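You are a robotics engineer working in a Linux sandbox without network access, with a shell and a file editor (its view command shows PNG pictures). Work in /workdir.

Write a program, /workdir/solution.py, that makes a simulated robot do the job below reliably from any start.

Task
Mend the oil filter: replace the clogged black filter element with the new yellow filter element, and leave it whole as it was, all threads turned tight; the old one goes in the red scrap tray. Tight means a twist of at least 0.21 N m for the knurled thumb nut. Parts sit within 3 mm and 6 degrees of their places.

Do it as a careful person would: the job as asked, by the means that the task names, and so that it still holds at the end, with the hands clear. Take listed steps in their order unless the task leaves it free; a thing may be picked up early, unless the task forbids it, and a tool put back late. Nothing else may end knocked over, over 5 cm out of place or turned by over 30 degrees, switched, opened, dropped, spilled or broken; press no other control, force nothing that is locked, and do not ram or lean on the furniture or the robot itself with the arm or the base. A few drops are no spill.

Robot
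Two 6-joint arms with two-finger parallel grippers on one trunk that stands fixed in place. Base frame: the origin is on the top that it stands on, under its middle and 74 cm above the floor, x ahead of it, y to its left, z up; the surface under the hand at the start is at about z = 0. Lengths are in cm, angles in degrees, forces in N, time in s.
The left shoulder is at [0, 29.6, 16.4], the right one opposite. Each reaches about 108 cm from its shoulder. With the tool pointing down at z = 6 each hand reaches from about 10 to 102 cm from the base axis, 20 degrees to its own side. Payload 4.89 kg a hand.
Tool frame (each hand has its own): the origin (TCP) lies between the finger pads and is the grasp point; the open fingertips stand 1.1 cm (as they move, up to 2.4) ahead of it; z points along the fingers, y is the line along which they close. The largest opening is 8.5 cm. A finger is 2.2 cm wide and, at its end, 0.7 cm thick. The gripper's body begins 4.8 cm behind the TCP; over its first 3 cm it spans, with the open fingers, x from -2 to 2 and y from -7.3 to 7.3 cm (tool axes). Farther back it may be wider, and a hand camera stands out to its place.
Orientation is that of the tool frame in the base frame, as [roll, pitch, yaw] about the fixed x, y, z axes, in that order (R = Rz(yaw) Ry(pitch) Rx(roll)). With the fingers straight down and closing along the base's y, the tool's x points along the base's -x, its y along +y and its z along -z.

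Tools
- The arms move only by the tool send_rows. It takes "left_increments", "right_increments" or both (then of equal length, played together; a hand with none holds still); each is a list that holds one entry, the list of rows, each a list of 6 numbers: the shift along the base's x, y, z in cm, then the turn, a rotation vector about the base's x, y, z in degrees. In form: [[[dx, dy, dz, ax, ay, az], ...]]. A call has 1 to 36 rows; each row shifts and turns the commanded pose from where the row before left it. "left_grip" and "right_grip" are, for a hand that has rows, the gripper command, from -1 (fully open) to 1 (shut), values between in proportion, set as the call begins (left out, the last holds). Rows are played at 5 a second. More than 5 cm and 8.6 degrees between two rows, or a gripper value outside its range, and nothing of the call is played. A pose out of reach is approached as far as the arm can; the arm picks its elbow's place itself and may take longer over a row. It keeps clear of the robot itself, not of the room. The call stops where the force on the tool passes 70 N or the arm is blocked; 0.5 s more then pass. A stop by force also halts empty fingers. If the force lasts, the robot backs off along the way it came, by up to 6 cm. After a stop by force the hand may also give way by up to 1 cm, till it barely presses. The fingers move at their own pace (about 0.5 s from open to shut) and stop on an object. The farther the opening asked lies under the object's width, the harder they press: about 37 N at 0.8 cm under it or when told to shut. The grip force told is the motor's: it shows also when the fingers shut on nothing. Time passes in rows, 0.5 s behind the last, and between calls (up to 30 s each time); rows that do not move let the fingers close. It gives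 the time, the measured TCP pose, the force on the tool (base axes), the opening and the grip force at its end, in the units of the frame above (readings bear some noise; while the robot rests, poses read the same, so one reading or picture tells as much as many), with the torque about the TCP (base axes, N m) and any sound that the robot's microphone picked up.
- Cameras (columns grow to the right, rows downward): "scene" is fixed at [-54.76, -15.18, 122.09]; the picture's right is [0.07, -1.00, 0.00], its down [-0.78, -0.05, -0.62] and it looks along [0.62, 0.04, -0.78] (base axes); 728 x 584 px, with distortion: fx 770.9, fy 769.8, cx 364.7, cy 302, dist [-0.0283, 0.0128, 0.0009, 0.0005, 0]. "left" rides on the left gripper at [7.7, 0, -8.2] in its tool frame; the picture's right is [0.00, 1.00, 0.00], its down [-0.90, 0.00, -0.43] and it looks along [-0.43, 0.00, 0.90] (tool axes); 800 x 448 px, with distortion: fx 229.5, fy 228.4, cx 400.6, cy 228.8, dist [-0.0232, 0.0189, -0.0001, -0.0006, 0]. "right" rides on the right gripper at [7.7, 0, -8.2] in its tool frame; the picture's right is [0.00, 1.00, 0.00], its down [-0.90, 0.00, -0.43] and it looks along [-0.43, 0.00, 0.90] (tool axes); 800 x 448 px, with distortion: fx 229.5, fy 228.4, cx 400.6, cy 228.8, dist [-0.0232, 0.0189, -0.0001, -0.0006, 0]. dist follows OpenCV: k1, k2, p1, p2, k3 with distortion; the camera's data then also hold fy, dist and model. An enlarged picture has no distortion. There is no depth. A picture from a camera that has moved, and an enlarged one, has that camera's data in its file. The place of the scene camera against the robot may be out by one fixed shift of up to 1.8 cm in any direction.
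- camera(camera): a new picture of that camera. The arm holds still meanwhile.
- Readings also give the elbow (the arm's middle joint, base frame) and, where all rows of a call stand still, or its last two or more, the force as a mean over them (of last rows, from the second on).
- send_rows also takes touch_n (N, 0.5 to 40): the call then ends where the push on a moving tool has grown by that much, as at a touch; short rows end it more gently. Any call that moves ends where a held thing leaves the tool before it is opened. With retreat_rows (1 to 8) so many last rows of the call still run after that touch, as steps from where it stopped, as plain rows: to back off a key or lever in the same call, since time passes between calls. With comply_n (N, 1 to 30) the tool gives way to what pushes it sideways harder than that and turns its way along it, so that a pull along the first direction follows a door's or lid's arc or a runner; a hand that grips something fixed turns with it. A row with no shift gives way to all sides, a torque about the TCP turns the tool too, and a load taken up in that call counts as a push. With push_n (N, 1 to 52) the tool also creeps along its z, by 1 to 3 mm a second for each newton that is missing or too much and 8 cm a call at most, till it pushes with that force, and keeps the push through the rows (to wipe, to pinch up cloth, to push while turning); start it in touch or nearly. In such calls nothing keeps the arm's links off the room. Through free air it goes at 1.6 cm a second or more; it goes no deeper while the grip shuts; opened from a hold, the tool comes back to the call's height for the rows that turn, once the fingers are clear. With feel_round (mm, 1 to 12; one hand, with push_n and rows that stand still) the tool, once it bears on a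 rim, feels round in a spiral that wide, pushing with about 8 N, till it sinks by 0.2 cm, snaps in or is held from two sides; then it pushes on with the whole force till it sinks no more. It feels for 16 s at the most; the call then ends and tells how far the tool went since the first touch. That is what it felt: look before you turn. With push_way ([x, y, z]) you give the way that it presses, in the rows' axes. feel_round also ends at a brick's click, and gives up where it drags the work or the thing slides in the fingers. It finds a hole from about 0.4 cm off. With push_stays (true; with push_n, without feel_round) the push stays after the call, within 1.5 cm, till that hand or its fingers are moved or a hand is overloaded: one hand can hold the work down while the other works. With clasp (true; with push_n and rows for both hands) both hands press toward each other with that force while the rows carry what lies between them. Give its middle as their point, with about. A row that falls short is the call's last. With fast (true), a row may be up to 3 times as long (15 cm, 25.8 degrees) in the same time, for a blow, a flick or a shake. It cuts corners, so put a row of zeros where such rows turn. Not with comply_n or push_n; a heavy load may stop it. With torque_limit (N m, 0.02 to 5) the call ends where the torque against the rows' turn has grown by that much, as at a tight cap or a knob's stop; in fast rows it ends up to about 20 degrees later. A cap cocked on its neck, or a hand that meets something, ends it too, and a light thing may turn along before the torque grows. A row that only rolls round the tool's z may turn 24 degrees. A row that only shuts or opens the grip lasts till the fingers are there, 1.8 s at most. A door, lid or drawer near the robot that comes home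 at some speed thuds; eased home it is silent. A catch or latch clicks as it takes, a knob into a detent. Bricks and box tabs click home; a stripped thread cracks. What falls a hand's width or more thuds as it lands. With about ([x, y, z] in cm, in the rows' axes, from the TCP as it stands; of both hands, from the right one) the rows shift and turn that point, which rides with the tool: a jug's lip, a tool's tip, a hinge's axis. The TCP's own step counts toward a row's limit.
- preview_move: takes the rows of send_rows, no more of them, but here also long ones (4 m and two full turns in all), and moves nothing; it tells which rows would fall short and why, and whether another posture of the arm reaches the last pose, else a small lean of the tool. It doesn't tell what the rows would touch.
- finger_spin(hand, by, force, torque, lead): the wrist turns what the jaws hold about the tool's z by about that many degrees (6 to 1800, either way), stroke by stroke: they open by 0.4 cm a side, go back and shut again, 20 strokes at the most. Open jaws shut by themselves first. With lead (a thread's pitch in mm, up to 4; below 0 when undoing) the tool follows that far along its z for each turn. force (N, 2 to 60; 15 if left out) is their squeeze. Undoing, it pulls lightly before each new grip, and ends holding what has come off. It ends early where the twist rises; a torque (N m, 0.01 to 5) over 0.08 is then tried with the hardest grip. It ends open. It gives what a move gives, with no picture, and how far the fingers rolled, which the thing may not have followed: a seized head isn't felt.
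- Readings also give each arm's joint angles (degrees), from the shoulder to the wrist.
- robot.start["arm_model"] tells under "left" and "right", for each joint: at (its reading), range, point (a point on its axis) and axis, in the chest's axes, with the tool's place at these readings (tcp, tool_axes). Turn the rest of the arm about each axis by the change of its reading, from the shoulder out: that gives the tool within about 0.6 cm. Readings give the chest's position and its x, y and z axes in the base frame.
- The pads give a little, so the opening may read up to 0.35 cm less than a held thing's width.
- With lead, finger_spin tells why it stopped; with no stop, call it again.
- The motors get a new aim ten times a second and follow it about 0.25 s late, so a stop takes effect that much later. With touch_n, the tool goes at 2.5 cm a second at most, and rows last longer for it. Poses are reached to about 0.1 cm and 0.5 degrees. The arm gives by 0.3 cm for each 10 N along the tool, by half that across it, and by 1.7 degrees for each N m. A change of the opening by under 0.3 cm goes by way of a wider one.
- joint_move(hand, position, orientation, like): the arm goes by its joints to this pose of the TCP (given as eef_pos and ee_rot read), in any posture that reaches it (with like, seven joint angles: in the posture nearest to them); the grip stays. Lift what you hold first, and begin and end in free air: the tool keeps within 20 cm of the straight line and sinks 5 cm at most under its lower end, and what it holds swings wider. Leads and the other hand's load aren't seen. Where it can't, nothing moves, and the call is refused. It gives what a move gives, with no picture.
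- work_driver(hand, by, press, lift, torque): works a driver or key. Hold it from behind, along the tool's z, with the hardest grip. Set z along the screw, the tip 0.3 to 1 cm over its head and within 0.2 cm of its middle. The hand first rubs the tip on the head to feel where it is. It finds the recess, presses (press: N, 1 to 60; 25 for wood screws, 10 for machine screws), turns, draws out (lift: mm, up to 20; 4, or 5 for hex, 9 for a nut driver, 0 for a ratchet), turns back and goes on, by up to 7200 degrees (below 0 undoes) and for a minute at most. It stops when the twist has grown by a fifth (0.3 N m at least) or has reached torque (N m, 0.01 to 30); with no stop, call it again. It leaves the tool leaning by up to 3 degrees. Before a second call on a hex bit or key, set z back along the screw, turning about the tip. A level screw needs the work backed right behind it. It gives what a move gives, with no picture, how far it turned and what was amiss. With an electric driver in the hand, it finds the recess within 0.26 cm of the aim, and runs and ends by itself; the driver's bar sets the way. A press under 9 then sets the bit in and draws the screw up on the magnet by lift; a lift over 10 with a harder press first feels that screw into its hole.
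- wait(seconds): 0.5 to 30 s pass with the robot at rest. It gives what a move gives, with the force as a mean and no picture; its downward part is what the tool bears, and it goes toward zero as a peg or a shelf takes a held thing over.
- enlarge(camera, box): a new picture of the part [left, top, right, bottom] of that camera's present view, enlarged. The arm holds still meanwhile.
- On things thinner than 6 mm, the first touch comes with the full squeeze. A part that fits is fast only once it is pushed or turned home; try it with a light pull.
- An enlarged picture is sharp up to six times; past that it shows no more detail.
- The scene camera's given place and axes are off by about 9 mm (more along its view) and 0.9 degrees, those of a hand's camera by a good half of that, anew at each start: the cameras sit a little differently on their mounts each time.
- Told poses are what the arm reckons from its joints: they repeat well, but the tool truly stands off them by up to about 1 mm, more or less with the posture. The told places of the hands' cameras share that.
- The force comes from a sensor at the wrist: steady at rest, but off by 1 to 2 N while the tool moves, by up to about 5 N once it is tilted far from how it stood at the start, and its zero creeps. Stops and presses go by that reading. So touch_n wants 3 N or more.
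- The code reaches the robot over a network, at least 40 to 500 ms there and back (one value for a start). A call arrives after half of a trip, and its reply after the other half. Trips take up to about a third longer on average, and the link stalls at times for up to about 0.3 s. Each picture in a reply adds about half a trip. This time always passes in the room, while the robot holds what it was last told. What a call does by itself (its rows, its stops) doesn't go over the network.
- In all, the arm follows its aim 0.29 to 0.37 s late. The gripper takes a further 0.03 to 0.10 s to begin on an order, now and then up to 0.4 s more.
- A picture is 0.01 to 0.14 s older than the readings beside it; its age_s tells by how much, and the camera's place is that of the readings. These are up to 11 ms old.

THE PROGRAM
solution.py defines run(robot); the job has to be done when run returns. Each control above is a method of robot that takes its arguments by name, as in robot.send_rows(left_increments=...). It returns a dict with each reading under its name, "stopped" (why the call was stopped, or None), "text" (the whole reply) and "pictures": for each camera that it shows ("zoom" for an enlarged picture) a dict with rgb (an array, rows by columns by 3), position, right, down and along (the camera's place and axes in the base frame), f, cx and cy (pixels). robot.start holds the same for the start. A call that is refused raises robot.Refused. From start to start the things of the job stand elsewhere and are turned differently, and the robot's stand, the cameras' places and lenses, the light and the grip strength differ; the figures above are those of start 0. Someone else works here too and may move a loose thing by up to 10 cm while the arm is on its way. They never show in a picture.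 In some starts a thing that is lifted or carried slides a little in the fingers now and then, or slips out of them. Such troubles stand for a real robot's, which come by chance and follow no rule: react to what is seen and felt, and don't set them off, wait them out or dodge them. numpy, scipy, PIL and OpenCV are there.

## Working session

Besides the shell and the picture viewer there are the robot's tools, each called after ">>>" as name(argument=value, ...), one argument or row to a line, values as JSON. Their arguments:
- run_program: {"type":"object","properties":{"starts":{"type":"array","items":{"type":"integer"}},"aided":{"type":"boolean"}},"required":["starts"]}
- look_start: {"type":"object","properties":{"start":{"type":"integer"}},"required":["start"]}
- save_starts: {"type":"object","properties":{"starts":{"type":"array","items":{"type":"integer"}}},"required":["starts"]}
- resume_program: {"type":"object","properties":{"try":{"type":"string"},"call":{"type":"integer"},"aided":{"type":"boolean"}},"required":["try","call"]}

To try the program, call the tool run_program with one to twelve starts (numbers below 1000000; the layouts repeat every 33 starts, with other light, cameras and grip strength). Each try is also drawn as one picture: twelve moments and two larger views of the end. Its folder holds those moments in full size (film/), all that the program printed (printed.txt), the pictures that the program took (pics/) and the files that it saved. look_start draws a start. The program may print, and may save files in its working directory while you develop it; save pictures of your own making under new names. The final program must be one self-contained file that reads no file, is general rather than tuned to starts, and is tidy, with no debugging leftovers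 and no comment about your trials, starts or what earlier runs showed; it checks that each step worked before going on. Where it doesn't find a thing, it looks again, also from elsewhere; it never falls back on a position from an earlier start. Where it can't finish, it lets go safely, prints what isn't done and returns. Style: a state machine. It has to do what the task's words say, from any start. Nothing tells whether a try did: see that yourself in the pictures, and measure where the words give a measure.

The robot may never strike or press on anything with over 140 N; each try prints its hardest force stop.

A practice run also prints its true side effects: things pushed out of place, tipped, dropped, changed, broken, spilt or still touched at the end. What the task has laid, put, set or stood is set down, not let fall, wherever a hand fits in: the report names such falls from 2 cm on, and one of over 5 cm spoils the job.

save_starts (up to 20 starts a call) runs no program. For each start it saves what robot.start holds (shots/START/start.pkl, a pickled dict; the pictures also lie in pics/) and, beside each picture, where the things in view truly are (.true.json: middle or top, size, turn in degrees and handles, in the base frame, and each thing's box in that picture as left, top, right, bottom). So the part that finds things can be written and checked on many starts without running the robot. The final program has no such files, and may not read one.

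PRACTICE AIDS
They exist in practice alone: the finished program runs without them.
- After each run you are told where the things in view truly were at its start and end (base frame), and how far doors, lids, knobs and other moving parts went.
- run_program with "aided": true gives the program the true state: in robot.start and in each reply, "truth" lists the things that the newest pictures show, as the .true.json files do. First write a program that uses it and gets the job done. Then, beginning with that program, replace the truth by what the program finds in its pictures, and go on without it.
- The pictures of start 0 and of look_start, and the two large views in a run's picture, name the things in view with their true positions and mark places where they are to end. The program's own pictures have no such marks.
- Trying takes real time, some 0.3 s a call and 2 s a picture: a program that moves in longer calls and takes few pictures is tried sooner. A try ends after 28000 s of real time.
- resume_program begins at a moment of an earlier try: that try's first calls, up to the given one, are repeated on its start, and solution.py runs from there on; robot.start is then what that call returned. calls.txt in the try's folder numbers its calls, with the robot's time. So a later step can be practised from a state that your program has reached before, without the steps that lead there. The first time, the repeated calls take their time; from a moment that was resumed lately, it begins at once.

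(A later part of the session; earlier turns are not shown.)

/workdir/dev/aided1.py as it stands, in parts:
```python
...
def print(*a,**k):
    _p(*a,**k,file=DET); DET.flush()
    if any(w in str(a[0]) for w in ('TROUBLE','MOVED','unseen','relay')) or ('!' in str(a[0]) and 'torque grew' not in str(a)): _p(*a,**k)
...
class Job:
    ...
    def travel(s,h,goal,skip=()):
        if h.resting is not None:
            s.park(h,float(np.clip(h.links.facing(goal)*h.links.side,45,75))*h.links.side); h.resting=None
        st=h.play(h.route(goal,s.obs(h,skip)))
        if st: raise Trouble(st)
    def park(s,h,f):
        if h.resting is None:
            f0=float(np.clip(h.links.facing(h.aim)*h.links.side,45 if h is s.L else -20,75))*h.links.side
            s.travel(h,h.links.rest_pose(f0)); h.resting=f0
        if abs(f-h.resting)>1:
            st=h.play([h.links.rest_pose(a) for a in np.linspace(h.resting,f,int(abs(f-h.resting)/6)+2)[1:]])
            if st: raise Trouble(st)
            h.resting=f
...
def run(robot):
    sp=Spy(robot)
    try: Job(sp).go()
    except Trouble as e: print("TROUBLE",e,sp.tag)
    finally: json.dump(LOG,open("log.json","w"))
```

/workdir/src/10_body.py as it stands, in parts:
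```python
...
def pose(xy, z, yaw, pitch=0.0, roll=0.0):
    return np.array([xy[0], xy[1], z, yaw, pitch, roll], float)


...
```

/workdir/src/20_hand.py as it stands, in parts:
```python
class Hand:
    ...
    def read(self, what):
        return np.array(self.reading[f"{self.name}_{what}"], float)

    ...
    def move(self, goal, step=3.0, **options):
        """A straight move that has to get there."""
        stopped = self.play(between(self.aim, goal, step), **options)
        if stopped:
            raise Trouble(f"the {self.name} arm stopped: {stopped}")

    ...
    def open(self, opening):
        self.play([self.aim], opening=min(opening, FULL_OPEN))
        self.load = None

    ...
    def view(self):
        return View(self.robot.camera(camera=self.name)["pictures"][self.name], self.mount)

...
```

```bash
cd /workdir && cat src/20_hand.py src/30_see.py && cat dev/aided1.py
```

```text
class Hand:
    """One arm: its moves, its readings and its camera."""

    def __init__(self, robot, name):
        self.robot, self.name = robot, name
        base = np.add(robot.start["arm_model"][name]["point"][0], robot.start["chest position"])
        self.links = Linkage(base, 1 if name == "right" else -1)
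        self.reading = robot.start
        self.aim = self.measured()
        self.opening = FULL_OPEN
        self.resting = None
        self.mount = np.zeros(6)
        self.calibrated = False
        self.load = None

    def read(self, what):
        return np.array(self.reading[f"{self.name}_{what}"], float)

    def measured(self):
        axes = Rotation.from_euler("xyz", self.read("ee_rot"), degrees=True).as_matrix()
        return self.links.unwound(np.r_[self.read("eef_pos"), angles_of(axes)])

    def balls(self):
        return self.links.as_obstacle(self.aim)

    def play(self, poses, opening=None, pause=0, still=0, **options):
        """Go through the poses; returns why the arm stopped short, or None.

        pause and still are rows at rest before and after the move.
        """
        poses = [self.aim] * pause + list(poses)
        poses = np.array([self.aim] + poses + poses[-1:] * still)
        if opening is not None:
            options[f"{self.name}_grip"] = 1 - 2 * opening / FULL_OPEN
            self.opening = opening or self.opening
        axes = axes_of(poses)
        turns = Rotation.from_matrix(axes[1:] @ axes[:-1].transpose(0, 2, 1)).as_rotvec(degrees=True)
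        rows = np.hstack([np.diff(poses[:, :3], axis=0), turns]).round(6)
        for part in np.array_split(np.arange(len(rows)), -(-len(rows) // 36)):
            self.reading = self.robot.send_rows(**{f"{self.name}_increments": [rows[part].tolist()]}, **options)
            options.pop(f"{self.name}_grip", None)
            stopped = self.reading["stopped"]
            self.aim = poses[part[-1] + 1]
            if stopped or np.abs(self.measured() - self.aim)[:3].max() > 1.0:
                self.aim = self.measured()
                return stopped or "fell short"
        return None

    def move(self, goal, step=3.0, **options):
        """A straight move that has to get there."""
        stopped = self.play(between(self.aim, goal, step), **options)
        if stopped:
            raise Trouble(f"the {self.name} arm stopped: {stopped}")

    def settle(self, goal, within=0.04):
        """Move to goal and trim off what the joints' friction leaves over."""
        self.move(goal)
        for _ in range(3):
            error = goal - self.measured()
            if np.abs(error[:2]).max() < within and np.abs(error[4:]).max() < 0.35:
                break
            self.move(self.aim + 0.9 * error)

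    def feel(self, dz, force=4.0, step=0.5):
        """Move up or down till something is felt; returns whether it was."""
        return self.play(between(self.aim, raised(self.aim, dz), step), touch_n=force) is not None

    def open(self, opening):
        self.play([self.aim], opening=min(opening, FULL_OPEN))
        self.load = None

    def shut(self):
        self.play([self.aim], opening=0)
        self.opening = float(self.read("grip_width"))
        return self.opening

    def rest(self):
        """Stand still for a moment and take fresh readings."""
        self.reading = self.robot.wait(seconds=0.5)

    def route(self, goal, obstacles):
        """A clear way to goal: straight if possible, else by one point in between."""
        start = self.aim

        def way(*points):
            legs = zip((start,) + points, points + (goal,))
            return np.vstack([between(a, b, 3.0) for a, b in legs])

        ends = self.links.clearance(np.array([start, goal]), self.opening, obstacles).min()
        enough = min(2.0, ends - 0.3)
        ways = [way()]
        spots = [(x, y) for x in range(14, 45, 6) for y in range(-36, 31, 6)]
        spots.sort(key=lambda xy: np.linalg.norm(xy - start[:2]) + np.linalg.norm(xy - goal[:2]))
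        for xy in spots:
            middle = np.r_[xy, (start[2:] + goal[2:]) / 2]
            ways += [way(middle), way(np.r_[middle[:3], start[3:]], np.r_[middle[:3], goal[3:]])]
        best, best_clearance = None, min(0.0, enough)
        for poses in ways:
            clearance = self.links.clearance(poses, self.opening, obstacles).min()
            if clearance > best_clearance:
                best, best_clearance = poses, clearance
            if clearance >= enough:
                break
        if best is None:
            raise Trouble(f"no clear way for the {self.name} arm")
        return best

    def view(self):
        return View(self.robot.camera(camera=self.name)["pictures"][self.name], self.mount)

    def close_view(self, points):
        """An enlarged picture of the region in which these points show."""
        pixels = self.whole_view().project(points)
        width, height = self.whole_view().size
        low, high = pixels.min(0), pixels.max(0)
        half = np.maximum((high - low) / 2, (40, 36))
        middle = np.clip((low + high) / 2, (40, 36), (width - 40, height - 36))
        box = np.clip(np.r_[middle - half, middle + half], 0, (width, height) * 2)
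        reply = self.robot.enlarge(camera=self.name, box=[int(v) for v in box])
        return View(reply["pictures"]["zoom"], self.mount)

    def whole_view(self):
        """The geometry of the camera's present view, without a picture."""
        start, picture = self.robot.start, dict(self.robot.start["pictures"][self.name])
        then = Rotation.from_euler("xyz", start[f"{self.name}_ee_rot"], degrees=True).as_matrix()
        now = self.measured()
        turn = axes_of(now) @ then.T
        picture["position"] = now[:3] + turn @ (picture["position"] - np.array(start[f"{self.name}_eef_pos"]))
        picture.update({axis: turn @ picture[axis] for axis in ("right", "down", "along")})
        return View(picture, self.mount)


class View:
    """A picture with its camera; mount corrects the camera's told shift and turn."""

    def __init__(self, picture, mount=np.zeros(6)):
        self.picture = picture
        self.rgb = picture["rgb"]
        self.size = self.rgb.shape[1::-1]
        told = np.array([picture["right"], picture["down"], picture["along"]], float)
        self.axes = Rotation.from_rotvec(mount[3:], degrees=True).as_matrix() @ told
        self.position = picture["position"] + mount[:3] @ told
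        self.focal = np.array([picture["f"], picture.get("fy", picture["f"])])
        self.centre = np.array([picture["cx"], picture["cy"]])
        self.dist = np.array(picture.get("dist", np.zeros(5)), float)

    def project(self, points):
        local = (np.asarray(points, float) - self.position) @ self.axes.T
        flat = np.clip(local[..., :2] / np.maximum(local[..., 2:], 0.1), -4, 4)
        x, y = flat[..., 0], flat[..., 1]
        k1, k2, p1, p2, k3 = self.dist
        r2 = x * x + y * y
        radial = 1 + r2 * (k1 + r2 * (k2 + r2 * k3))
        bent = np.stack([x * radial + 2 * p1 * x * y + p2 * (r2 + 2 * x * x),
                         y * radial + 2 * p2 * x * y + p1 * (r2 + 2 * y * y)], -1)
        return bent * self.focal + self.centre

    def on_level(self, pixels, z):
        """The points at height z that show at these pixels."""
        flat = (np.asarray(pixels, float).reshape(-1, 1, 2) - self.centre) / self.focal
        flat = cv2.undistortPoints(flat, np.eye(3), self.dist).reshape(-1, 2)
        rays = np.c_[flat, np.ones(len(flat))] @ self.axes
        return self.position + rays * ((z - self.position[2]) / np.minimum(rays[:, 2], -0.05))[:, None]

import json
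LOG=[]
_p=print
DET=open('detail.txt','w')
def print(*a,**k):
    _p(*a,**k,file=DET); DET.flush()
    if any(w in str(a[0]) for w in ('TROUBLE','MOVED','unseen','relay')) or ('!' in str(a[0]) and 'torque grew' not in str(a)): _p(*a,**k)
class Spy:
    def __init__(s,robot): s.r=robot; s.start=robot.start; s.Refused=robot.Refused; s.truth=robot.start.get("truth"); s.tag=""; s.last=robot.start
    def __getattr__(s,n):
        f=getattr(s.r,n)
        def g(**k):
            r=f(**k)
            if "truth" in r: s.truth=r["truth"]
            if "time_s" in r: s.last=r
            if r.get("pictures"):
                LOG.append(dict(tag=s.tag,cam=k["camera"],kind=n,truth=s.truth,read={a:b for a,b in s.last.items() if a.endswith(("pos","rot","width"))}))
            extra=[l for l in r["text"].split("\n") if not l.startswith(("left_","right_","chest","time_s","left joints","right joints","head pan"))]
            if "time_s" in r and extra and "changed by as much" not in str(extra): print("   !",r["time_s"],s.tag,str(extra)[:250])
            return r
        return g
TRAVEL=19.8
class Job:
    def __init__(s,robot):
        s.r=robot; s.R=Hand(robot,"right"); s.L=Hand(robot,"left"); s.things={}
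    def T(s,n):
        for t in s.r.truth:
            if n in t["name"]: return t
    def other(s,h): return s.L if h is s.R else s.R
    def thing_balls(s,skip=()):
        b=[np.zeros((0,4))]
        for n,(xy,r,hh) in s.things.items():
            if n not in skip: b.append(chain([*xy,min(r,hh/2)],[*xy,max(hh-r,hh/2)],r,3))
        return np.vstack(b)
    def obs(s,h,skip=()): return np.vstack([MAST,s.other(h).balls(),s.thing_balls(skip)])
    def travel(s,h,goal,skip=()):
        if h.resting is not None:
            s.park(h,float(np.clip(h.links.facing(goal)*h.links.side,45,75))*h.links.side); h.resting=None
        st=h.play(h.route(goal,s.obs(h,skip)))
        if st: raise Trouble(st)
    def park(s,h,f):
        if h.resting is None:
            f0=float(np.clip(h.links.facing(h.aim)*h.links.side,45 if h is s.L else -20,75))*h.links.side
            s.travel(h,h.links.rest_pose(f0)); h.resting=f0
        if abs(f-h.resting)>1:
            st=h.play([h.links.rest_pose(a) for a in np.linspace(h.resting,f,int(abs(f-h.resting)/6)+2)[1:]])
            if st: raise Trouble(st)
            h.resting=f
    def choose(s,h,xy,z,w,skip=(),prefer=0):
        pitches=[0] if h is s.R else [s.pitch] if h.load else [0,-12,-22]
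        o=s.other(h); best=None
        yaws=np.tile(np.arange(-180,180,15.),len(pitches)); pit=np.repeat(pitches,24)
        P=h.links.unwound(np.array([pose(xy,zz,y,p) for y,p in zip(yaws,pit) for zz in np.linspace(z,TRAVEL+2,4)]))
        base=h.links.clearance(P,w,np.vstack([MAST,s.thing_balls(skip)]))
        for f in ((-45,-60,-75,-90) if o is s.L else (45,60,75,90,-60,-75,-90)):
            ob=o.links.as_obstacle(o.links.rest_pose(f))
            c=np.minimum(base,h.links.clearance(P,w,ob)).reshape(len(yaws),4).min(1)
            sc=np.minimum(c,2.5)-0.04*abs(pit)-0.004*abs(wrap(yaws-prefer))-(0.5 if f!=o.resting else 0)
            k=sc.argmax()
            if best is None or sc[k]>best[0]: best=(sc[k],c[k],P[4*k,3:5],f)
        return best[1:]
    def look(s,h,n,tag,xy=None,z=None):
        s.r.tag=tag; m=h.measured()
        if xy is None: xy=m[:2]; z=(m[2]-{"nut":2.5}.get(n,4.8),m[2]+{"nut":-0.7,"hous":3}.get(n,1))
        r={"nut":1.6,"hous":2.9}.get(n,2.2)+1.2
        h.close_view(np.array([[xy[0]+r*np.cos(a),xy[1]+r*np.sin(a),zz] for a in np.arange(12)*np.pi/6 for zz in z]))
        t=s.T(n); m=h.measured()
        if t and h.load: print("   in hand",tag,np.round(np.array(t["centre"])-m[:3],2),t["tilt"],h.read("grip_width"))
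        elif not t: print("   unseen",tag)
        return t
    def hover(s,h,n,xy,z,w,skip,prefer=0):
        c,yaw,f=s.choose(h,xy,z,w,skip,prefer); print("  choose",h.name,n,round(c,1),yaw,f)
        s.park(s.other(h),f); s.travel(h,pose(xy,TRAVEL,*yaw),skip); s.pitch=yaw[1]; return yaw
    def pick(s,h,n,full,H,rad,g,foot=0):
        xy=s.things[n][0] if foot==0 else s.stud
        w=min(2*rad+2.4,8.5)
        yaw=s.hover(h,n,xy,foot+g,w,(n,"filter") if foot else (n,),s.yaw if foot else 0)
        if abs(h.opening-w)>.1: h.open(w)
        for k in range(3):
            s.r.tag="hover "+n; h.view(); t=s.T(n)
            if t and not foot and np.linalg.norm(np.array(t["centre"][:2])-xy)>0.7:
                print("  MOVED",n,xy,t["centre"],t["tilt"]); xy=np.array(t["centre"][:2]); s.things[n]=(xy,rad,H)
                if h is s.R and s.choose(h,xy,g,w,(n,))[0]<2: raise Trouble("out of reach")
                yaw=s.hover(h,n,xy,foot+g,w,(n,))
            else: break
        t=s.look(h,n,"far "+n,xy,(foot,foot+H))
        if t["tilt"]>10: raise Trouble("fallen")
        if not foot:
            h.move(pose(xy,H+4.5,*yaw))
            t=s.look(h,n,"near "+n,xy,(foot,foot+H))
            if np.linalg.norm(np.array(t["centre"][:2])-xy)>0.7: print("  MOVED LATE",n,xy,t["centre"])
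            xy=np.array(t["centre"][:2])
        h.settle(pose(xy,h.aim[2],*yaw))
        if h.feel(foot+g-h.aim[2],5,1.0): raise Trouble("bumped")
        h.shut(); h.load=n; s.things.pop(n,None)
        s.look(h,n,"gripped "+n)
        if h.feel(TRAVEL-h.aim[2],10,1.0): raise Trouble("stuck")
        s.held(h,n,"lifted ")
    def held(s,h,n,tag):
        t=s.look(h,n,tag+n)
        if h.read("grip_width")<2: s.r.tag="lost "+n; h.view(); s.r.camera(camera="scene"); print(s.T(n)); raise Trouble("lost "+n)
        return t
    def put(s,h,n,xy,floor,H,rad,g):
        yaw=s.hover(h,n,xy,floor+g,2*rad+2,("tray",) if floor else ())
        t=s.held(h,n,"carried ")
        h.move(pose(xy,floor+g+2,*yaw))
        h.feel(-3,3.5,0.3); print("  down at",h.measured()[2]-g); h.open(2*rad+2); s.things[n]=(np.array(xy),rad,H)
        h.move(pose(xy,TRAVEL,*yaw)); t=s.look(h,n,"left "+n,xy,(floor,floor+H)); print("  left",t["centre"],t["tilt"],xy)
    def spot(s,rad,hands,near):
        lf=s.leaf; a=np.radians(lf["yaw"]+90); nrm=np.array([np.cos(a),np.sin(a)]); C=[]
        for x in range(-2,50,2):
            for y in range(-36,30,2):
                p=np.array([x,y],float)
                d=min([np.linalg.norm(p-q)-(8.5 if n=="filter" else r) for n,(q,r,_) in s.things.items()]+[(np.array(lf["centre"][:2])-p)@nrm-9.7])
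                if d>rad+0.5: C.append((np.linalg.norm(p-near)+10*max(0,rad+2.5-d),x,y))
        for _,x,y in sorted(C):
            if all(s.choose(h,(x,y),2.5,8)[0]>2 for h in hands): return np.array([x,y],float)
    def fit(s,n,H,rad,g,seat):
        h=s.R; s.hover(h,n,s.stud,seat+g,2*rad+2,("filter",),s.yaw)
        t=s.held(h,n,"carried "); off=np.array(t["centre"])-h.measured()[:3]
        h.settle(pose(s.stud-off[:2],13.9+H/2-off[2],h.aim[3]))
        t=s.held(h,n,"aimed ")
        h.feel(seat-13.9-0.6,4,0.4)
        t=s.held(h,n,"down "); print("  seat",t["foot_top_z"],t["centre"],h.read("ft_force"))
    def go(s):
        R,L=s.R,s.L
        for h in (L,R): h.move(pose(h.aim,max(h.aim[2],38),0))
        s.park(L,-60)
        s.travel(R,pose((30,-14),38,0)); s.r.tag="survey"; R.view()
        s.travel(R,pose((21,-3),36,0)); R.view(); s.leaf=s.T("leaflet"); tr=s.r.truth; L.view(); s.r.truth=tr
        s.stud=np.array(s.T("nut")["centre"][:2]); s.things["filter"]=(s.stud,3.5,13.7)
        s.things["yellow"]=(np.array(s.T("yellow")["centre"][:2]),2.2,5.8)
        t=s.T("tray"); tray=np.array(t.get("top",t.get("centre"))[:2]); s.things["tray"]=(tray,9,-12)
        if s.choose(R,s.things["yellow"][0],4.8,6.8,("yellow",))[0]<2:
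            sp=s.spot(2.2,(R,L),s.things["yellow"][0]); print("relay",sp)
            s.pick(L,"yellow","",5.8,2.2,4.8); s.put(L,"yellow",sp,0,5.8,2.2,4.8)
        c,(s.yaw,_),f=s.choose(R,s.stud,9,8.2,("filter",)); s.park(L,f)
        s.travel(R,pose(s.stud,TRAVEL+2,s.yaw)); R.open(5)
        ys=R.links.facing(R.aim)+np.arange(-150,151,5.)
        c=R.links.clearance(np.array([pose(s.stud,14.4,y) for y in ys]),5,s.obs(R,("filter",)))
        lab,_=ndimage.label(c>0.8); ok=ys[lab==np.bincount(lab[lab>0]).argmax()]; lo,hi=ok[0],ok[-1]; print("arc",lo,hi,s.yaw)
        for y,z,d in ((lo,24,3),((2*lo+hi)/3,18,0),((lo+2*hi)/3,26,-2),(hi,18,0)):
            s.travel(R,pose(s.stud+[3*(z>20),d],z,y)); s.look(R,"nut","calib",s.stud,(12,13.7))
        A=[];B=[]
        for y in (lo+90,lo):
            R.settle(pose(s.stud,R.aim[2],y)); R.feel(14.4-R.aim[2],5); R.shut(); m=R.measured()
            a=axes_of(m)[:2,1]; A.append(a); B.append(a@m[:2]); R.load="nut"; s.look(R,"nut","gauge nut"); R.open(4.8)
        s.stud=np.linalg.solve(A,B); print("stud",s.stud,s.T("nut")["centre"])
        R.settle(pose(s.stud,14.4,lo)); turned=0
        for k in range(40):
            f0=R.read("ft_force")[2]
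            end=R.aim+[0,0,(hi-lo)/360*0.125,hi-lo,0,0]
            R.play(np.vstack([between(R.aim,end,turn=20),[raised(end,0.25)]]),opening=0,pause=5,still=3); turned+=hi-lo
            pull=f0-R.read("ft_force")[2]
            if pull<2.5: print("  undone",turned,round(pull,1),R.read("gripper_force")); break
            R.play([end],opening=4.8,still=3)
            R.play(between(end,end-[0,0,0,hi-lo,0,0],turn=22))
        R.load="nut"; R.opening=3.2; R.feel(TRAVEL-R.aim[2],8,1.0); s.held(R,"nut","lifted ")
        s.put(R,"nut",s.spot(1.6,(R,),s.stud),0,1.7,1.6,2.5)
        s.pick(R,"hous","",7.8,2.9,4.8,4.2); s.put(R,"hous",s.spot(2.9,(R,),s.stud),0,7.8,2.9,4.8)
        s.pick(R,"black","",5.8,2.2,4.8,4.2); s.put(R,"black",tray,0.4,5.8,2.2,4.8)
        s.pick(R,"yellow","",5.8,2.2,4.8); s.fit("yellow",5.8,2.2,4.8,4.2); R.open(6.6); R.move(pose(R.aim,TRAVEL,R.aim[3]))
        print("  sits",s.look(R,"yellow","fitted yellow",s.stud,(4.2,10))["centre"])
        s.pick(R,"hous","",7.8,2.9,4.8); s.fit("hous",7.8,2.9,4.8,4.2); R.open(8.2); R.move(pose(R.aim,TRAVEL,R.aim[3]))
        print("  sits",s.look(R,"hous","fitted hous",s.stud,(4.2,12))["centre"])
        s.pick(R,"nut","",1.7,1.6,2.5); s.yaw=hi; 
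        s.travel(R,pose(s.stud,TRAVEL,hi),("filter",)); t=s.held(R,"nut","carried "); off=np.array(t["centre"])-R.measured()[:3]
        R.settle(pose(s.stud-off[:2],13.9+.85-off[2],hi)); s.held(R,"nut","aimed "); R.feel(-1.6,3.5,0.2); t=s.held(R,"nut","down "); print("  seat",t["foot_top_z"])
        R.move(raised(R.aim,-0.1)); turned=0
        for k in range(40):
            f0=R.read("ft_force")[2]
            end=R.aim-[0,0,(hi-lo)/360*0.125,hi-lo,0,0]
            y0=R.aim[3]; st=R.play(between(R.aim,end,turn=20),torque_limit=0.12,still=2); turned+=y0-R.aim[3]
            if st: print("  screwed",turned,R.measured()[:3],R.read("ft_force"),R.read("ft_torque"),R.read("grip_width")); break
            if k==0:
                R.play([raised(end,0.35)],still=3); print("  pull",R.read("ft_force")); R.play([end])
            R.open(4.8); R.play(between(R.aim,pose(s.stud,R.aim[2],hi),turn=22)); R.shut()
        R.open(4.8); R.play(between(R.aim,pose(s.stud,14.4,(hi+lo)/2),turn=22)); R.rest(); t0=R.read("ft_torque")[2]; R.shut()
        for k in range(20):
            R.play([R.aim-[0,0,0,3,0,0]],still=2); tq=R.read("ft_torque")[2]-t0; print(round(tq,2),end=" ")
            if tq>0.32: break
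        R.open(5); R.move(pose(R.aim,TRAVEL,R.aim[3])); print(s.look(R,"nut","fitted nut",s.stud,(12,13.7)))
def run(robot):
    sp=Spy(robot)
    try: Job(sp).go()
    except Trouble as e: print("TROUBLE",e,sp.tag)
    finally: json.dump(LOG,open("log.json","w"))
```

```bash
cd /workdir && ls runs && cat runs/013_start2/detail.txt | head -80; python3 - <<'E'
import json,glob
L=json.load(open('runs/013_start2/log.json'))
P=sorted(glob.glob('runs/013_start2/pics/*.png'))
print(len(L),len(P))
for l,p in zip(L,P[3:]): print(p.split('/')[-1],l['tag'],end=' | ')
print(L[0]['truth'])
E
```

```text
003_start1
004_start1
005_start1
006_start1
007_start1
008_start1
009_start1
010_start17
010_start2
011_start17
012_start17
012_start2
012_start23
012_start6
013_start11
013_start12
013_start14
013_start19
013_start2
013_start30
013_start6
013_start9
relay [  6. -14.]
  choose left yellow 3.6 [0. 0.] 60
   in hand gripped yellow [-0.06 -0.02 -2.03] 0 4.29
   in hand lifted yellow [-0.07  0.05 -2.05] 0 4.29
  choose left yellow 1.6 [-2.84217094e-14  0.00000000e+00] 60
   in hand carried yellow [-0.11 -0.01 -2.03] 0 4.29
  down at 0.1200000000000001
  left [5.8, -14.0, 2.9] 0 [  6. -14.]
arc -85.27813787049277 214.72186212950723 -30.0
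   in hand gauge nut [ 0.   -0.03 -1.76] 0 3.17
   in hand gauge nut [ 0.03 -0.02 -1.63] 0 3.17
stud [10.96940661  0.02753851] [11.0, 0.0, 12.9]
  undone 2400.0 0.4 38.4
   in hand lifted nut [-0.01 -0.1  -1.97] 0 3.17
  choose right nut 4.0 [0. 0.] -45
   in hand carried nut [ 0.02 -0.07 -1.95] 0 3.17
  down at 0.33000000000000007
  left [16.1, -12.1, 0.9] 0 [ 16. -12.]
  choose right hous 2.4 [-30.   0.] -45
   in hand gripped hous [ 0.05  0.01 -0.89] 0 5.78
   in hand lifted hous [ 0.09  0.   -0.9 ] 0 5.78
  choose right hous 3.0 [105.   0.] -45
   in hand carried hous [ 0.09  0.   -0.85] 0 5.78
  down at 0.0
  left [-1.9, -10.0, 3.9] 0 [ -2. -10.]
  choose right black 2.5 [-30.   0.] -45
   in hand gripped black [ 0.   -0.02 -2.  ] 0 4.39
   in hand lifted black [ 0.01 -0.01 -2.03] 0 4.39
  choose right black 4.1 [0. 0.] -45
   in hand carried black [-0.02 -0.05 -2.05] 0 4.39
  down at 0.46999999999999975
  left [9.2, 17.5, 3.3] 0 [ 9.1 17.5]
  choose right yellow 3.9 [0. 0.] -45
   in hand gripped yellow [ 0.01  0.   -1.93] 0 4.22
   in hand lifted yellow [-0.04  0.01 -1.92] 0 4.22
  choose right yellow 2.5 [-30.   0.] -45
   in hand carried yellow [ 0.07 -0.07 -1.87] 0 4.22
   in hand aimed yellow [ 0.05 -0.04 -1.9 ] 0 4.22
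   in hand down yellow [ 0.04  0.03 -1.94] 0 4.22
  seat [4.2, 10.0] [11.0, 0.1, 7.1] [ 0.4 -1.   0.5]
  sits [11.0, 0.0, 7.1]
  choose right hous 2.5 [60.  0.] -45
   in hand gripped hous [ 0.06  0.02 -0.92] 0 5.71
   in hand lifted hous [ 0.06 -0.01 -0.93] 0 5.71
  choose right hous 2.4 [-30.   0.] -45
   in hand carried hous [ 0.06 -0.02 -0.81] 0 5.71
   in hand aimed hous [ 0.11 -0.02 -0.91] 0 5.71
   in hand down hous [ 0.11 -0.07 -0.89] 0 5.71
  seat [4.2, 12.0] [11.0, 0.0, 8.1] [ 0.1 -0.5  0.9]
  sits [11.0, 0.0, 8.1]
  choose right nut 4.1 [0. 0.] -45
   in hand gripped nut [-0.03  0.01 -1.65] 0 3.17
   in hand lifted nut [-0.01 -0.05 -1.69] 0 3.17
   in hand carried nut [ 0.11 -0.08 -1.69] 0 3.17
   in hand aimed nut [ 0.08 -0.03 -1.66] 0 3.17
   in hand down nut [ 0.01 -0.04 -1.63] 0 3.17
  seat [13.1, 14.8]
  pull [ 0.  -1.  -1.2]
   ! 493.7 down nut ['stopped in row 6 (right hand): the torque grew by the amount asked; the commanded pose is now the measured one']
  screwed 2468.521862129507 [1.099e+01 1.000e-02 1.435e+01] [ 1.6 -2.   1.2] [ 0.11  0.03 -0.29] 3.07
0.14 -0.05 0.33 {'name': 'knurled thumb nut', 'centre': [11.0, 0.0, 12.8], 'size': [3.2, 3.2, 1.7], 'yaw': -169.0, 'tilt': 0, 'foot_top_z': [12.0, 13.7]}
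58 61
007_right.png survey | 010_right.png survey | 011_left.png survey | 019_left.png hover yellow | 020_zoom.png far yellow | 022_zoom.png near yellow | 031_zoom.png gripped yellow | 034_zoom.png lifted yellow | 036_zoom.png carried yellow | 042_zoom.png left yellow | 051_zoom.png calib | 054_zoom.png calib | 056_zoom.png calib | 059_zoom.png calib | 068_zoom.png gauge nut | 074_zoom.png gauge nut | 109_zoom.png lifted nut | 111_zoom.png carried nut | 117_zoom.png left nut | 120_right.png hover hous | 121_zoom.png far hous | 128_zoom.png gripped hous | 131_zoom.png lifted hous | 133_zoom.png carried hous | 139_zoom.png left hous | 142_right.png hover black | 143_zoom.png far black | 148_zoom.png gripped black | 150_zoom.png lifted black | 152_zoom.png carried black | 158_zoom.png left black | 161_right.png hover yellow | 162_zoom.png far yellow | 164_zoom.png near yellow | 170_zoom.png gripped yellow | 172_zoom.png lifted yellow | 174_zoom.png carried yellow | 180_zoom.png aimed yellow | 182_zoom.png down yellow | 185_zoom.png fitted yellow | 188_right.png hover hous | 189_zoom.png far hous | 192_zoom.png near hous | 199_zoom.png gripped hous | 202_zoom.png lifted hous | 204_zoom.png carried hous | 208_zoom.png aimed hous | 210_zoom.png down hous | 213_zoom.png fitted hous | 217_right.png hover nut | 218_zoom.png far nut | 220_zoom.png near nut | 227_zoom.png gripped nut | 230_zoom.png lifted nut | 232_zoom.png carried nut | 234_zoom.png aimed nut | 236_zoom.png down nut | 287_zoom.png fitted nut | [{'name': 'yellow filter element', 'centre': [6.6, -21.1, 2.9], 'size': [4.4, 4.4, 5.8], 'yaw': 73.0, 'tilt': 0, 'foot_top_z': [0.0, 5.8]}, {'name': 'blue filter housing', 'centre': [11.0, 0.0, 8.1], 'size': [5.8, 5.8, 7.8], 'yaw': -90.0, 'tilt': 0, 'foot_top_z': [4.2, 12.0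]}, {'name': 'knurled thumb nut', 'centre': [11.0, 0.0, 12.8], 'size': [3.2, 3.2, 1.7], 'yaw': -90.0, 'tilt': 0, 'foot_top_z': [12.0, 13.7]}, {'name': 'red scrap tray', 'top': [9.1, 17.5, 0.4], 'size': [12.4, 14.4], 'yaw': -70.0}, {'name': 'leaflet', 'centre': [35.4, -13.0, 13.3], 'size': [42.0, 19.3, 26.5], 'yaw': -87.0, 'tilt': 0, 'foot_top_z': [0.0, 26.5]}]
```

```bash
cd /workdir && cat dev/mont.py dev/lib0.py; ls dev; nproc; free -g
```

```text
import sys,glob
from PIL import Image, ImageDraw
# usage: mont.py out cols width files...
out,cols,w=sys.argv[1],int(sys.argv[2]),int(sys.argv[3]); fs=sys.argv[4:]
ims=[Image.open(f).convert("RGB") for f in fs]
ims=[i.resize((w,int(i.height*w/i.width)),Image.LANCZOS) for i in ims]
rows=[ims[k:k+cols] for k in range(0,len(ims),cols)]
H=[max(i.height for i in r) for r in rows]
M=Image.new("RGB",(w*cols,sum(H))); y=0; k=0
for r,h in zip(rows,H):
    for j,i in enumerate(r):
        M.paste(i,(j*w,y)); ImageDraw.Draw(M).text((j*w+3,y+3),"/".join(fs[k].split("/")[-3::2])[-34:],fill=(0,255,0)); k+=1
    y+=h
M.save(out)
import numpy as np, time
from scipy.spatial.transform import Rotation as Rot
class B:
    def __init__(s,robot):
        s.r=robot; s.last=robot.start; s.truth=robot.start.get("truth")
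    def upd(s,r,tag="",h=None):
        if "left_eef_pos" in r: s.last=r
        if "truth" in r: s.truth=r["truth"]
        if h:
            extra=[l for l in r["text"].split("\n") if not l.startswith(("left_","right_","chest","time_s","left joints","right joints"))]
            print(f"[{r['time_s']}] {tag} {h} p={r[h+'_eef_pos']} r={r[h+'_ee_rot']} F={r[h+'_ft_force']} T={r[h+'_ft_torque']} w={r[h+'_grip_width']} g={r[h+'_gripper_force']} {str(extra)[:110]}")
        return r
    def pos(s,h): return np.array(s.last[h+"_eef_pos"])
    def rot(s,h): return Rot.from_euler("xyz",s.last[h+"_ee_rot"],degrees=True)
    def T(s,n):
        for t in s.truth:
            if n in t["name"]: return t
    def show(s):
        for t in s.truth:
            if t["name"]!="leaflet": print("      ",{k:v for k,v in t.items() if k!="box"})
    def go(s,h,p,yaw=None,step=3.0,grip=None,tag="go",still=0,R=None,**kw):
        d=np.array(p,float)-s.pos(h)
        if yaw is not None: R=Rot.from_euler("xyz",[180,0,180+yaw],degrees=True)
        rv=np.zeros(3) if R is None else (R*s.rot(h).inv()).as_rotvec(degrees=True)
        n=int(max(1,np.ceil(np.linalg.norm(d)/step),np.ceil(np.linalg.norm(rv)/8)))
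        n=min(n,36-still)
        rows=[list(map(float,np.r_[d,rv]/n))]*n+[[0.]*6]*still
        a={h+"_increments":[rows]}
        if grip is not None: a[h+"_grip"]=grip
        return s.upd(s.r.send_rows(**a,**kw),tag,h)
    def by(s,h,d,n=1,tag="by",grip=None,**kw):
        d=np.r_[d,[0]*(6-len(d))]
        a={h+"_increments":[[list(map(float,d/n))]*n]}
        if grip is not None: a[h+"_grip"]=grip
        return s.upd(s.r.send_rows(**a,**kw),tag,h)
    def grip(s,h,g,n=3): return s.by(h,[0,0,0],n,"grip",g)
    def cam(s,c): return s.upd(s.r.camera(camera=c))
    def zoom(s,c,box): return s.upd(s.r.enlarge(camera=c,box=[int(v) for v in box]))
def gw(w): return float(np.clip(1-2*w/8.5,-1,1))
a.png
aided1.py
lib0.py
m0.png
m12.png
m18.png
m24.png
m30.png
m6.png
mont.py
probe.py
t_reach.py
tri.py
2
               total        used        free      shared  buff/cache   available
Mem:               3           0           3           0           0           3
Swap:              0           0           0
```

```bash
cd /workdir && P=runs/013_start2/pics; python3 dev/mont.py dev/a.png 2 800 $P/007_right.png $P/010_right.png $P/011_left.png $P/019_left.png $P/120_right.png $P/217_right.png; python3 dev/mont.py dev/b.png 4 450 $P/0{20,22,31,34,42,51,54,56,68}_zoom.png $P/{109,117,121,128,131,139,143,148,150,158,174,180,182,185,189,192,204,208,210,213,220,230,234,236,287}_zoom.png
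```

```text
(no output)
```

View /workdir/dev/a.png

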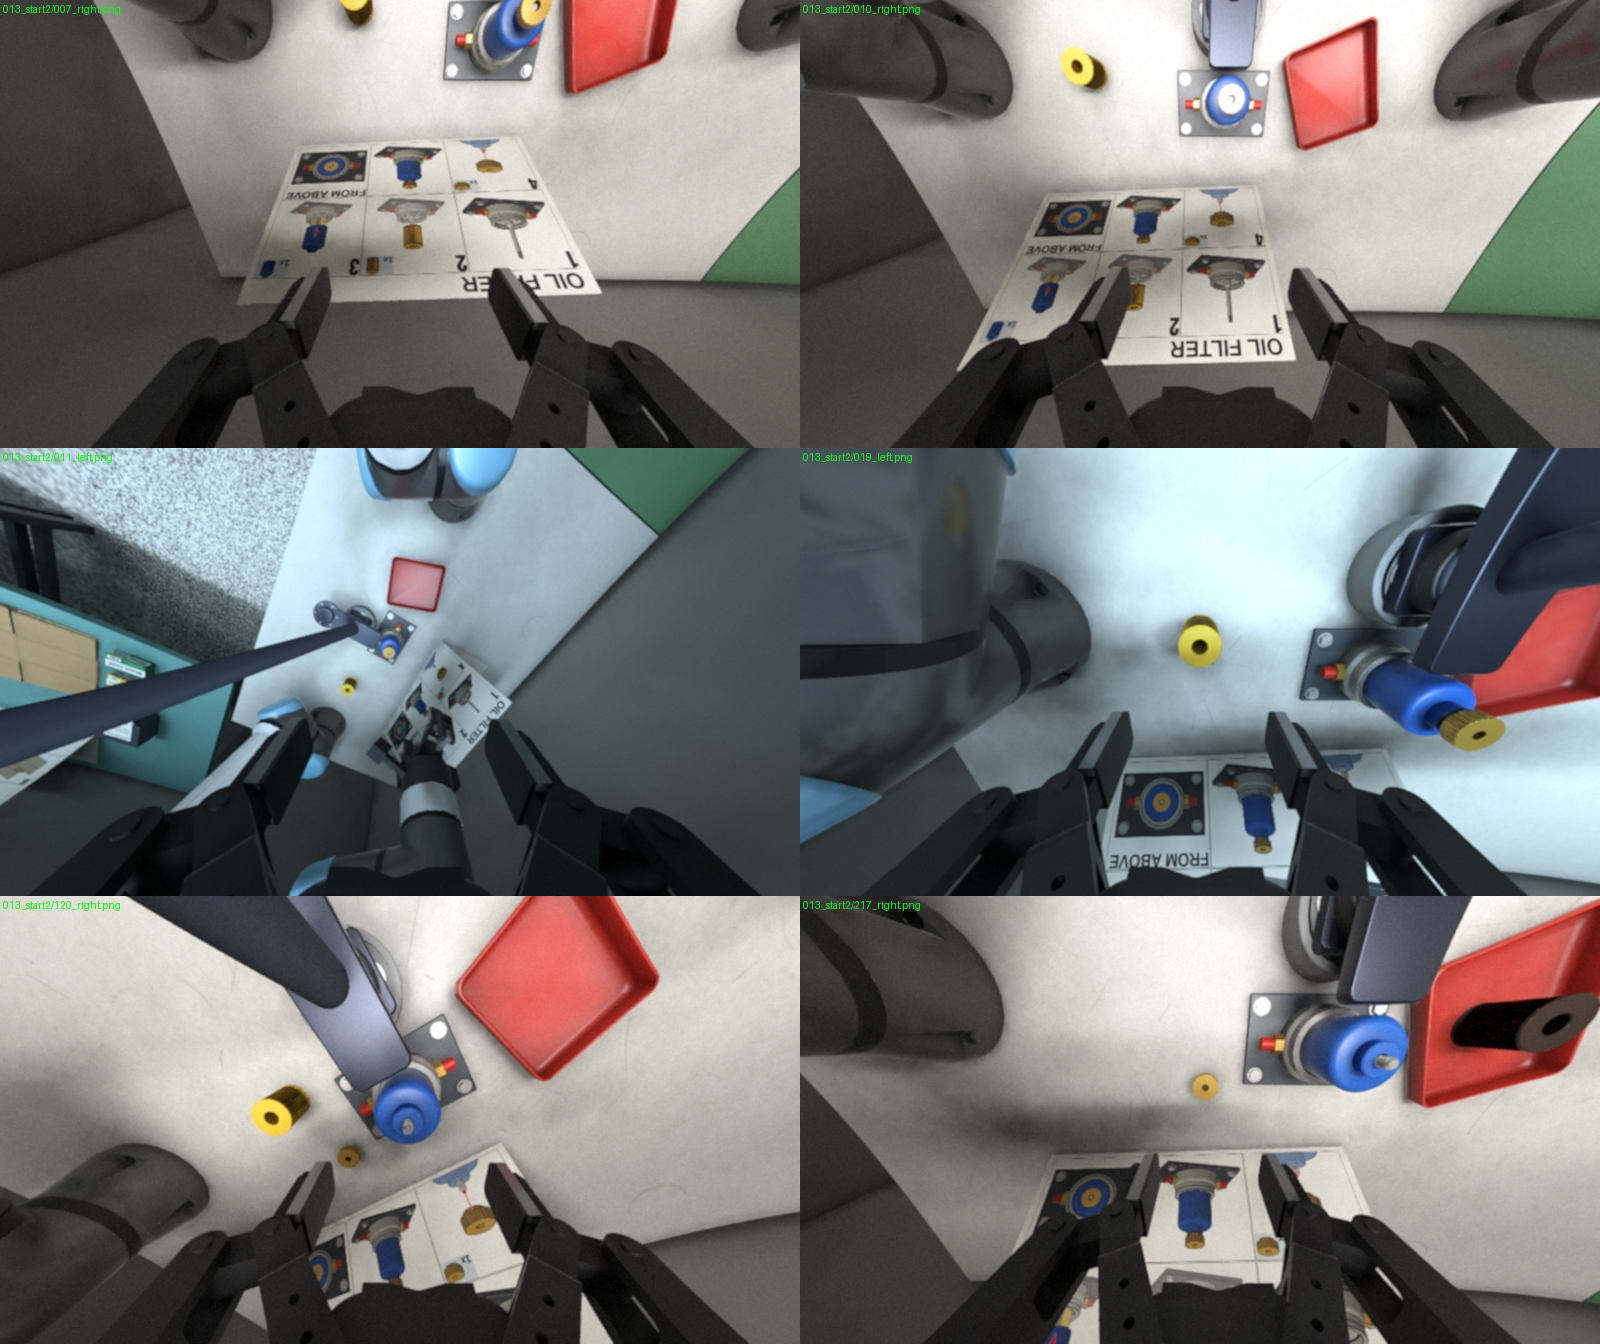

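View /workdir/dev/b.png

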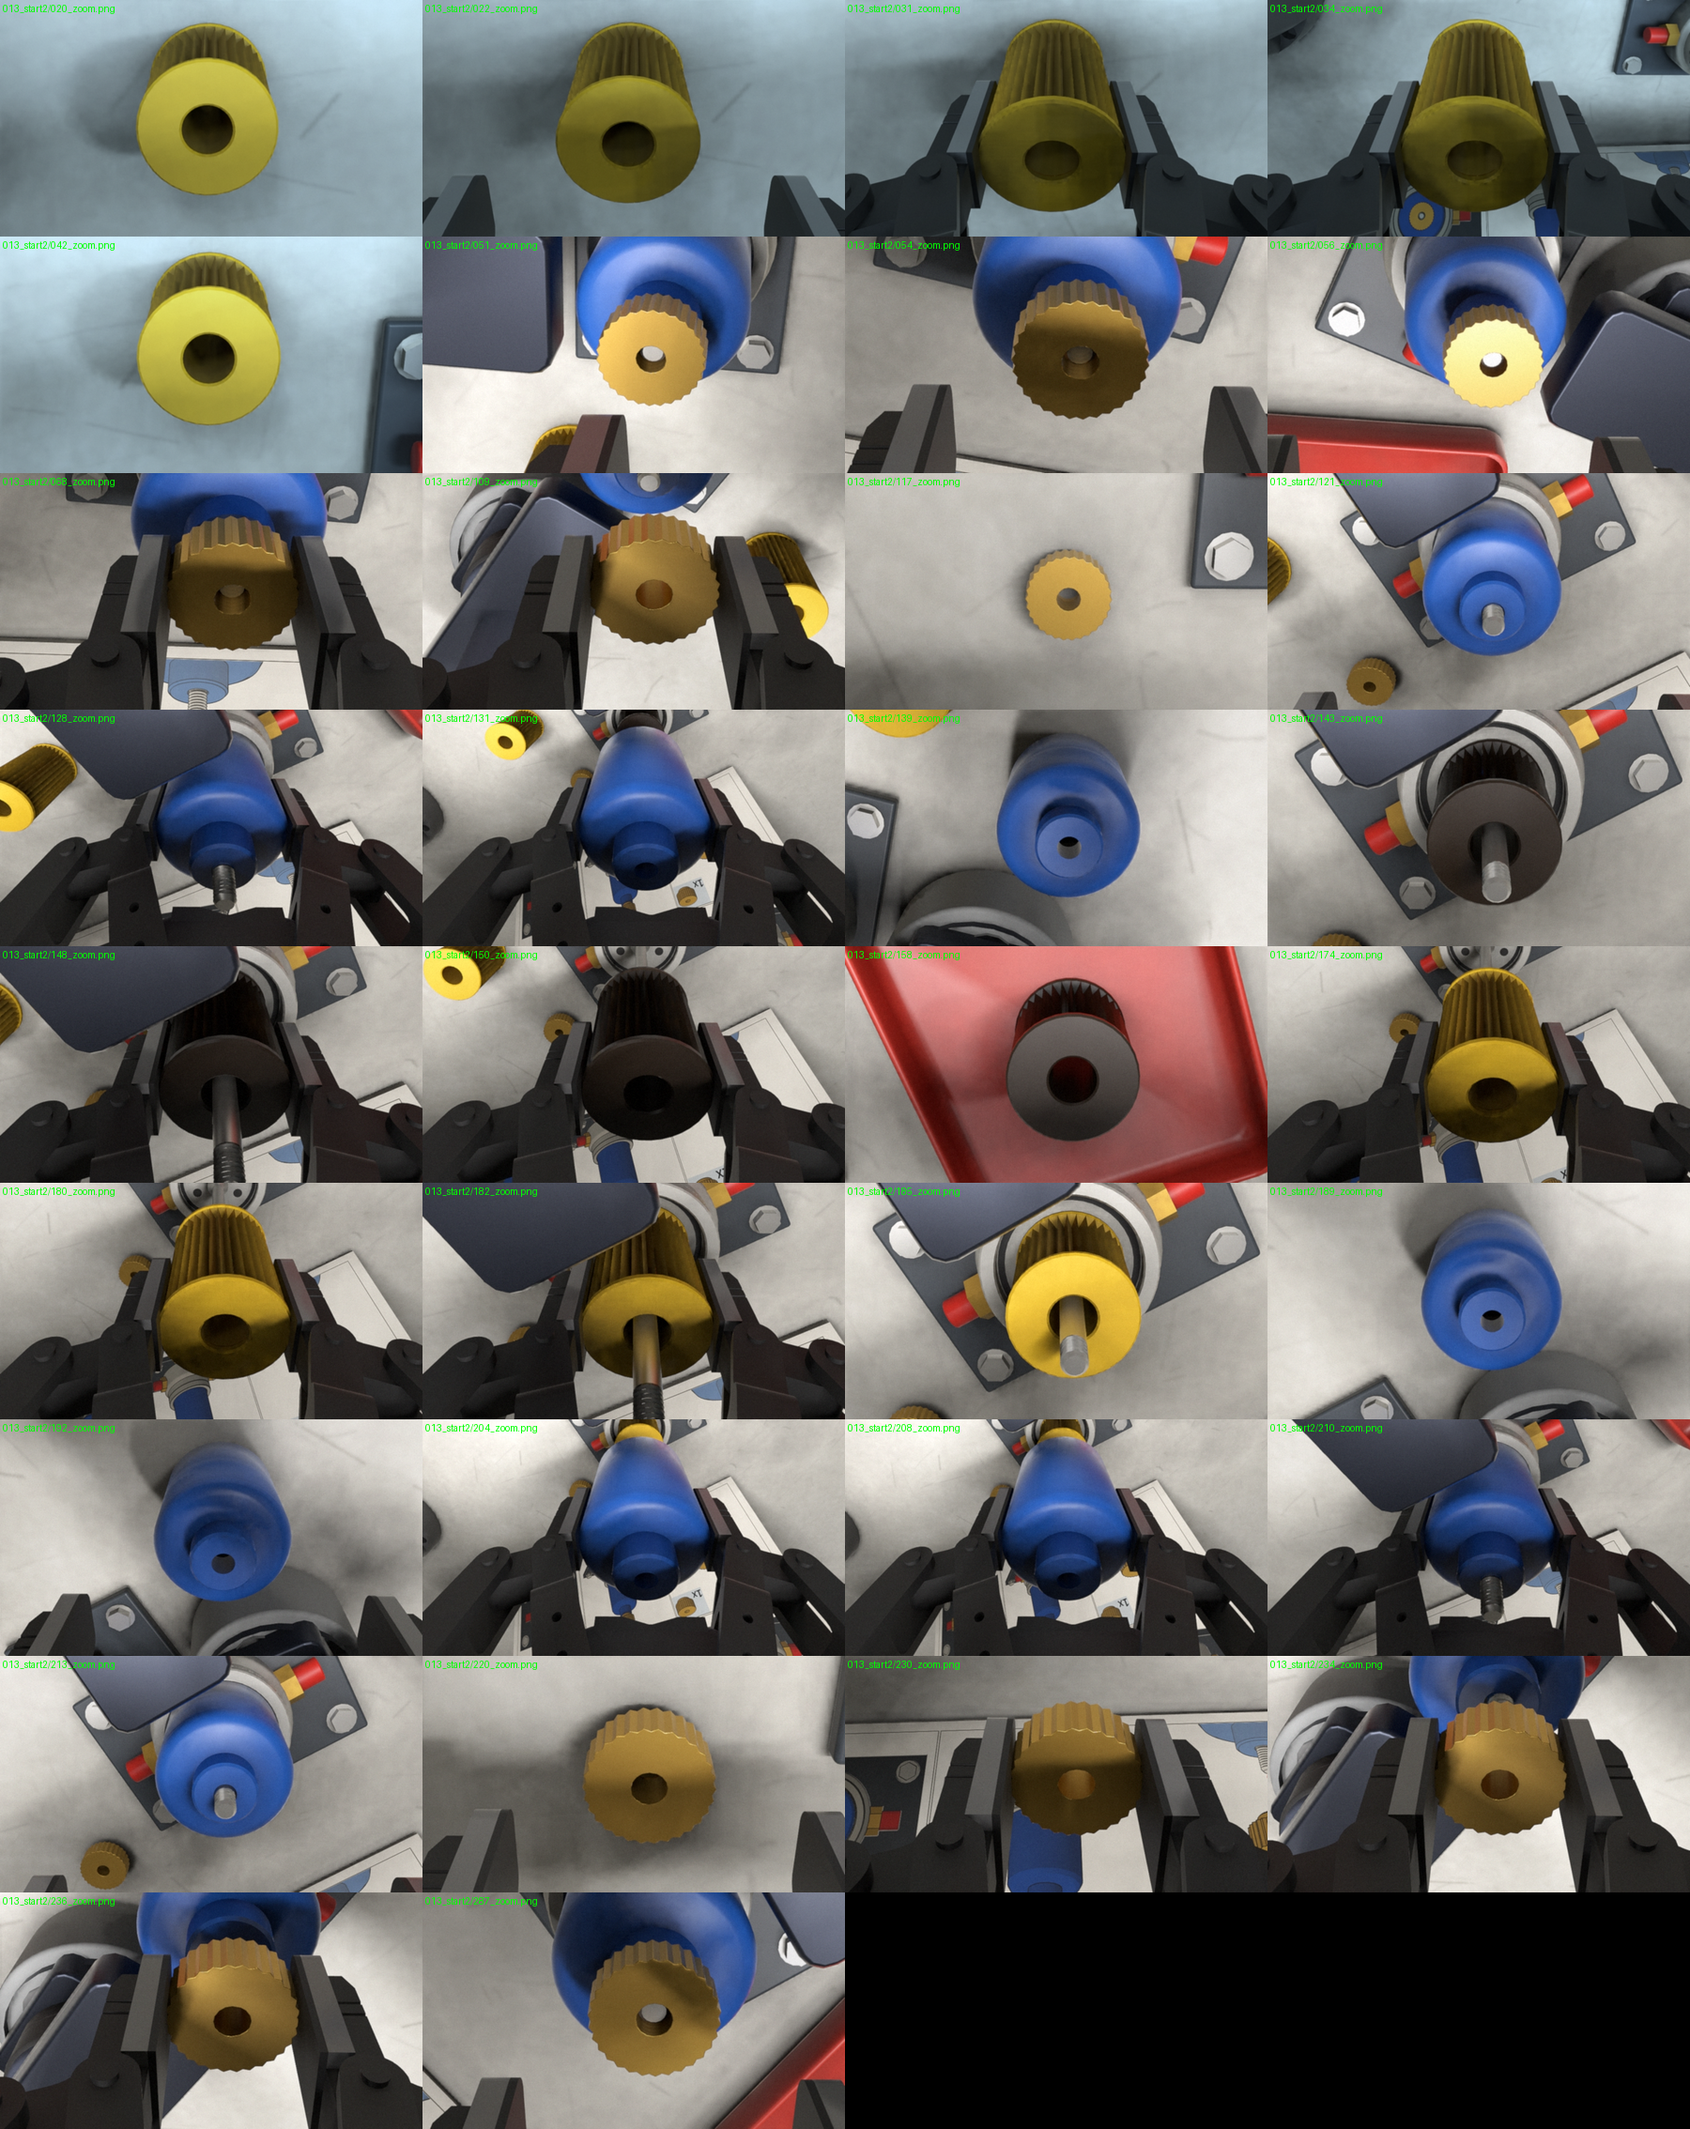

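```bash
cd /workdir
python3 - <<'E'
s=open('/workdir/dev/aided1.py').read()
i=s.index("    def go(s):"); j=s.index("def run(robot):")
go='''    def go(s):
        R,L=s.R,s.L
        for h in (L,R): h.move(pose(h.aim,max(h.aim[2],40),0))
        s.park(L,-60); s.r.tag="survey"
        for xy in ((32,-22),(22,-6),(34,4)):
            s.travel(R,pose(xy,40,0)); R.view()
            R.move(R.aim+[0,4,0,0,0,0]); R.view()
'''
open('/workdir/dev/survey1.py','w').write(s[:i]+go+s[j:])
E
cat src/10_body.py src/20_hand.py src/30_see.py dev/survey1.py > solution.py; cat runs/013_start2/pics/020_zoom.json; cat runs/013_start2/pics/019_left.json
```

```text
{"position": [-1.02, -21.15, 28.0], "right": [0.003, 1.0, -0.0015], "down": [0.9032, -0.002, 0.4293], "along": [0.4293, -0.0026, -0.9032], "f": 1397.0, "cx": 397.1, "cy": 428.1, "age_s": 0.043}{"position": [-1.02, -21.15, 28.0], "right": [0.003, 1.0, -0.0015], "down": [0.9032, -0.002, 0.4293], "along": [0.4293, -0.0026, -0.9032], "f": 229.5, "cx": 400.6, "cy": 228.8, "fy": 228.4, "dist": [-0.0232, 0.0189, -0.0001, -0.0006, 0], "model": "radial", "age_s": 0.048}
```

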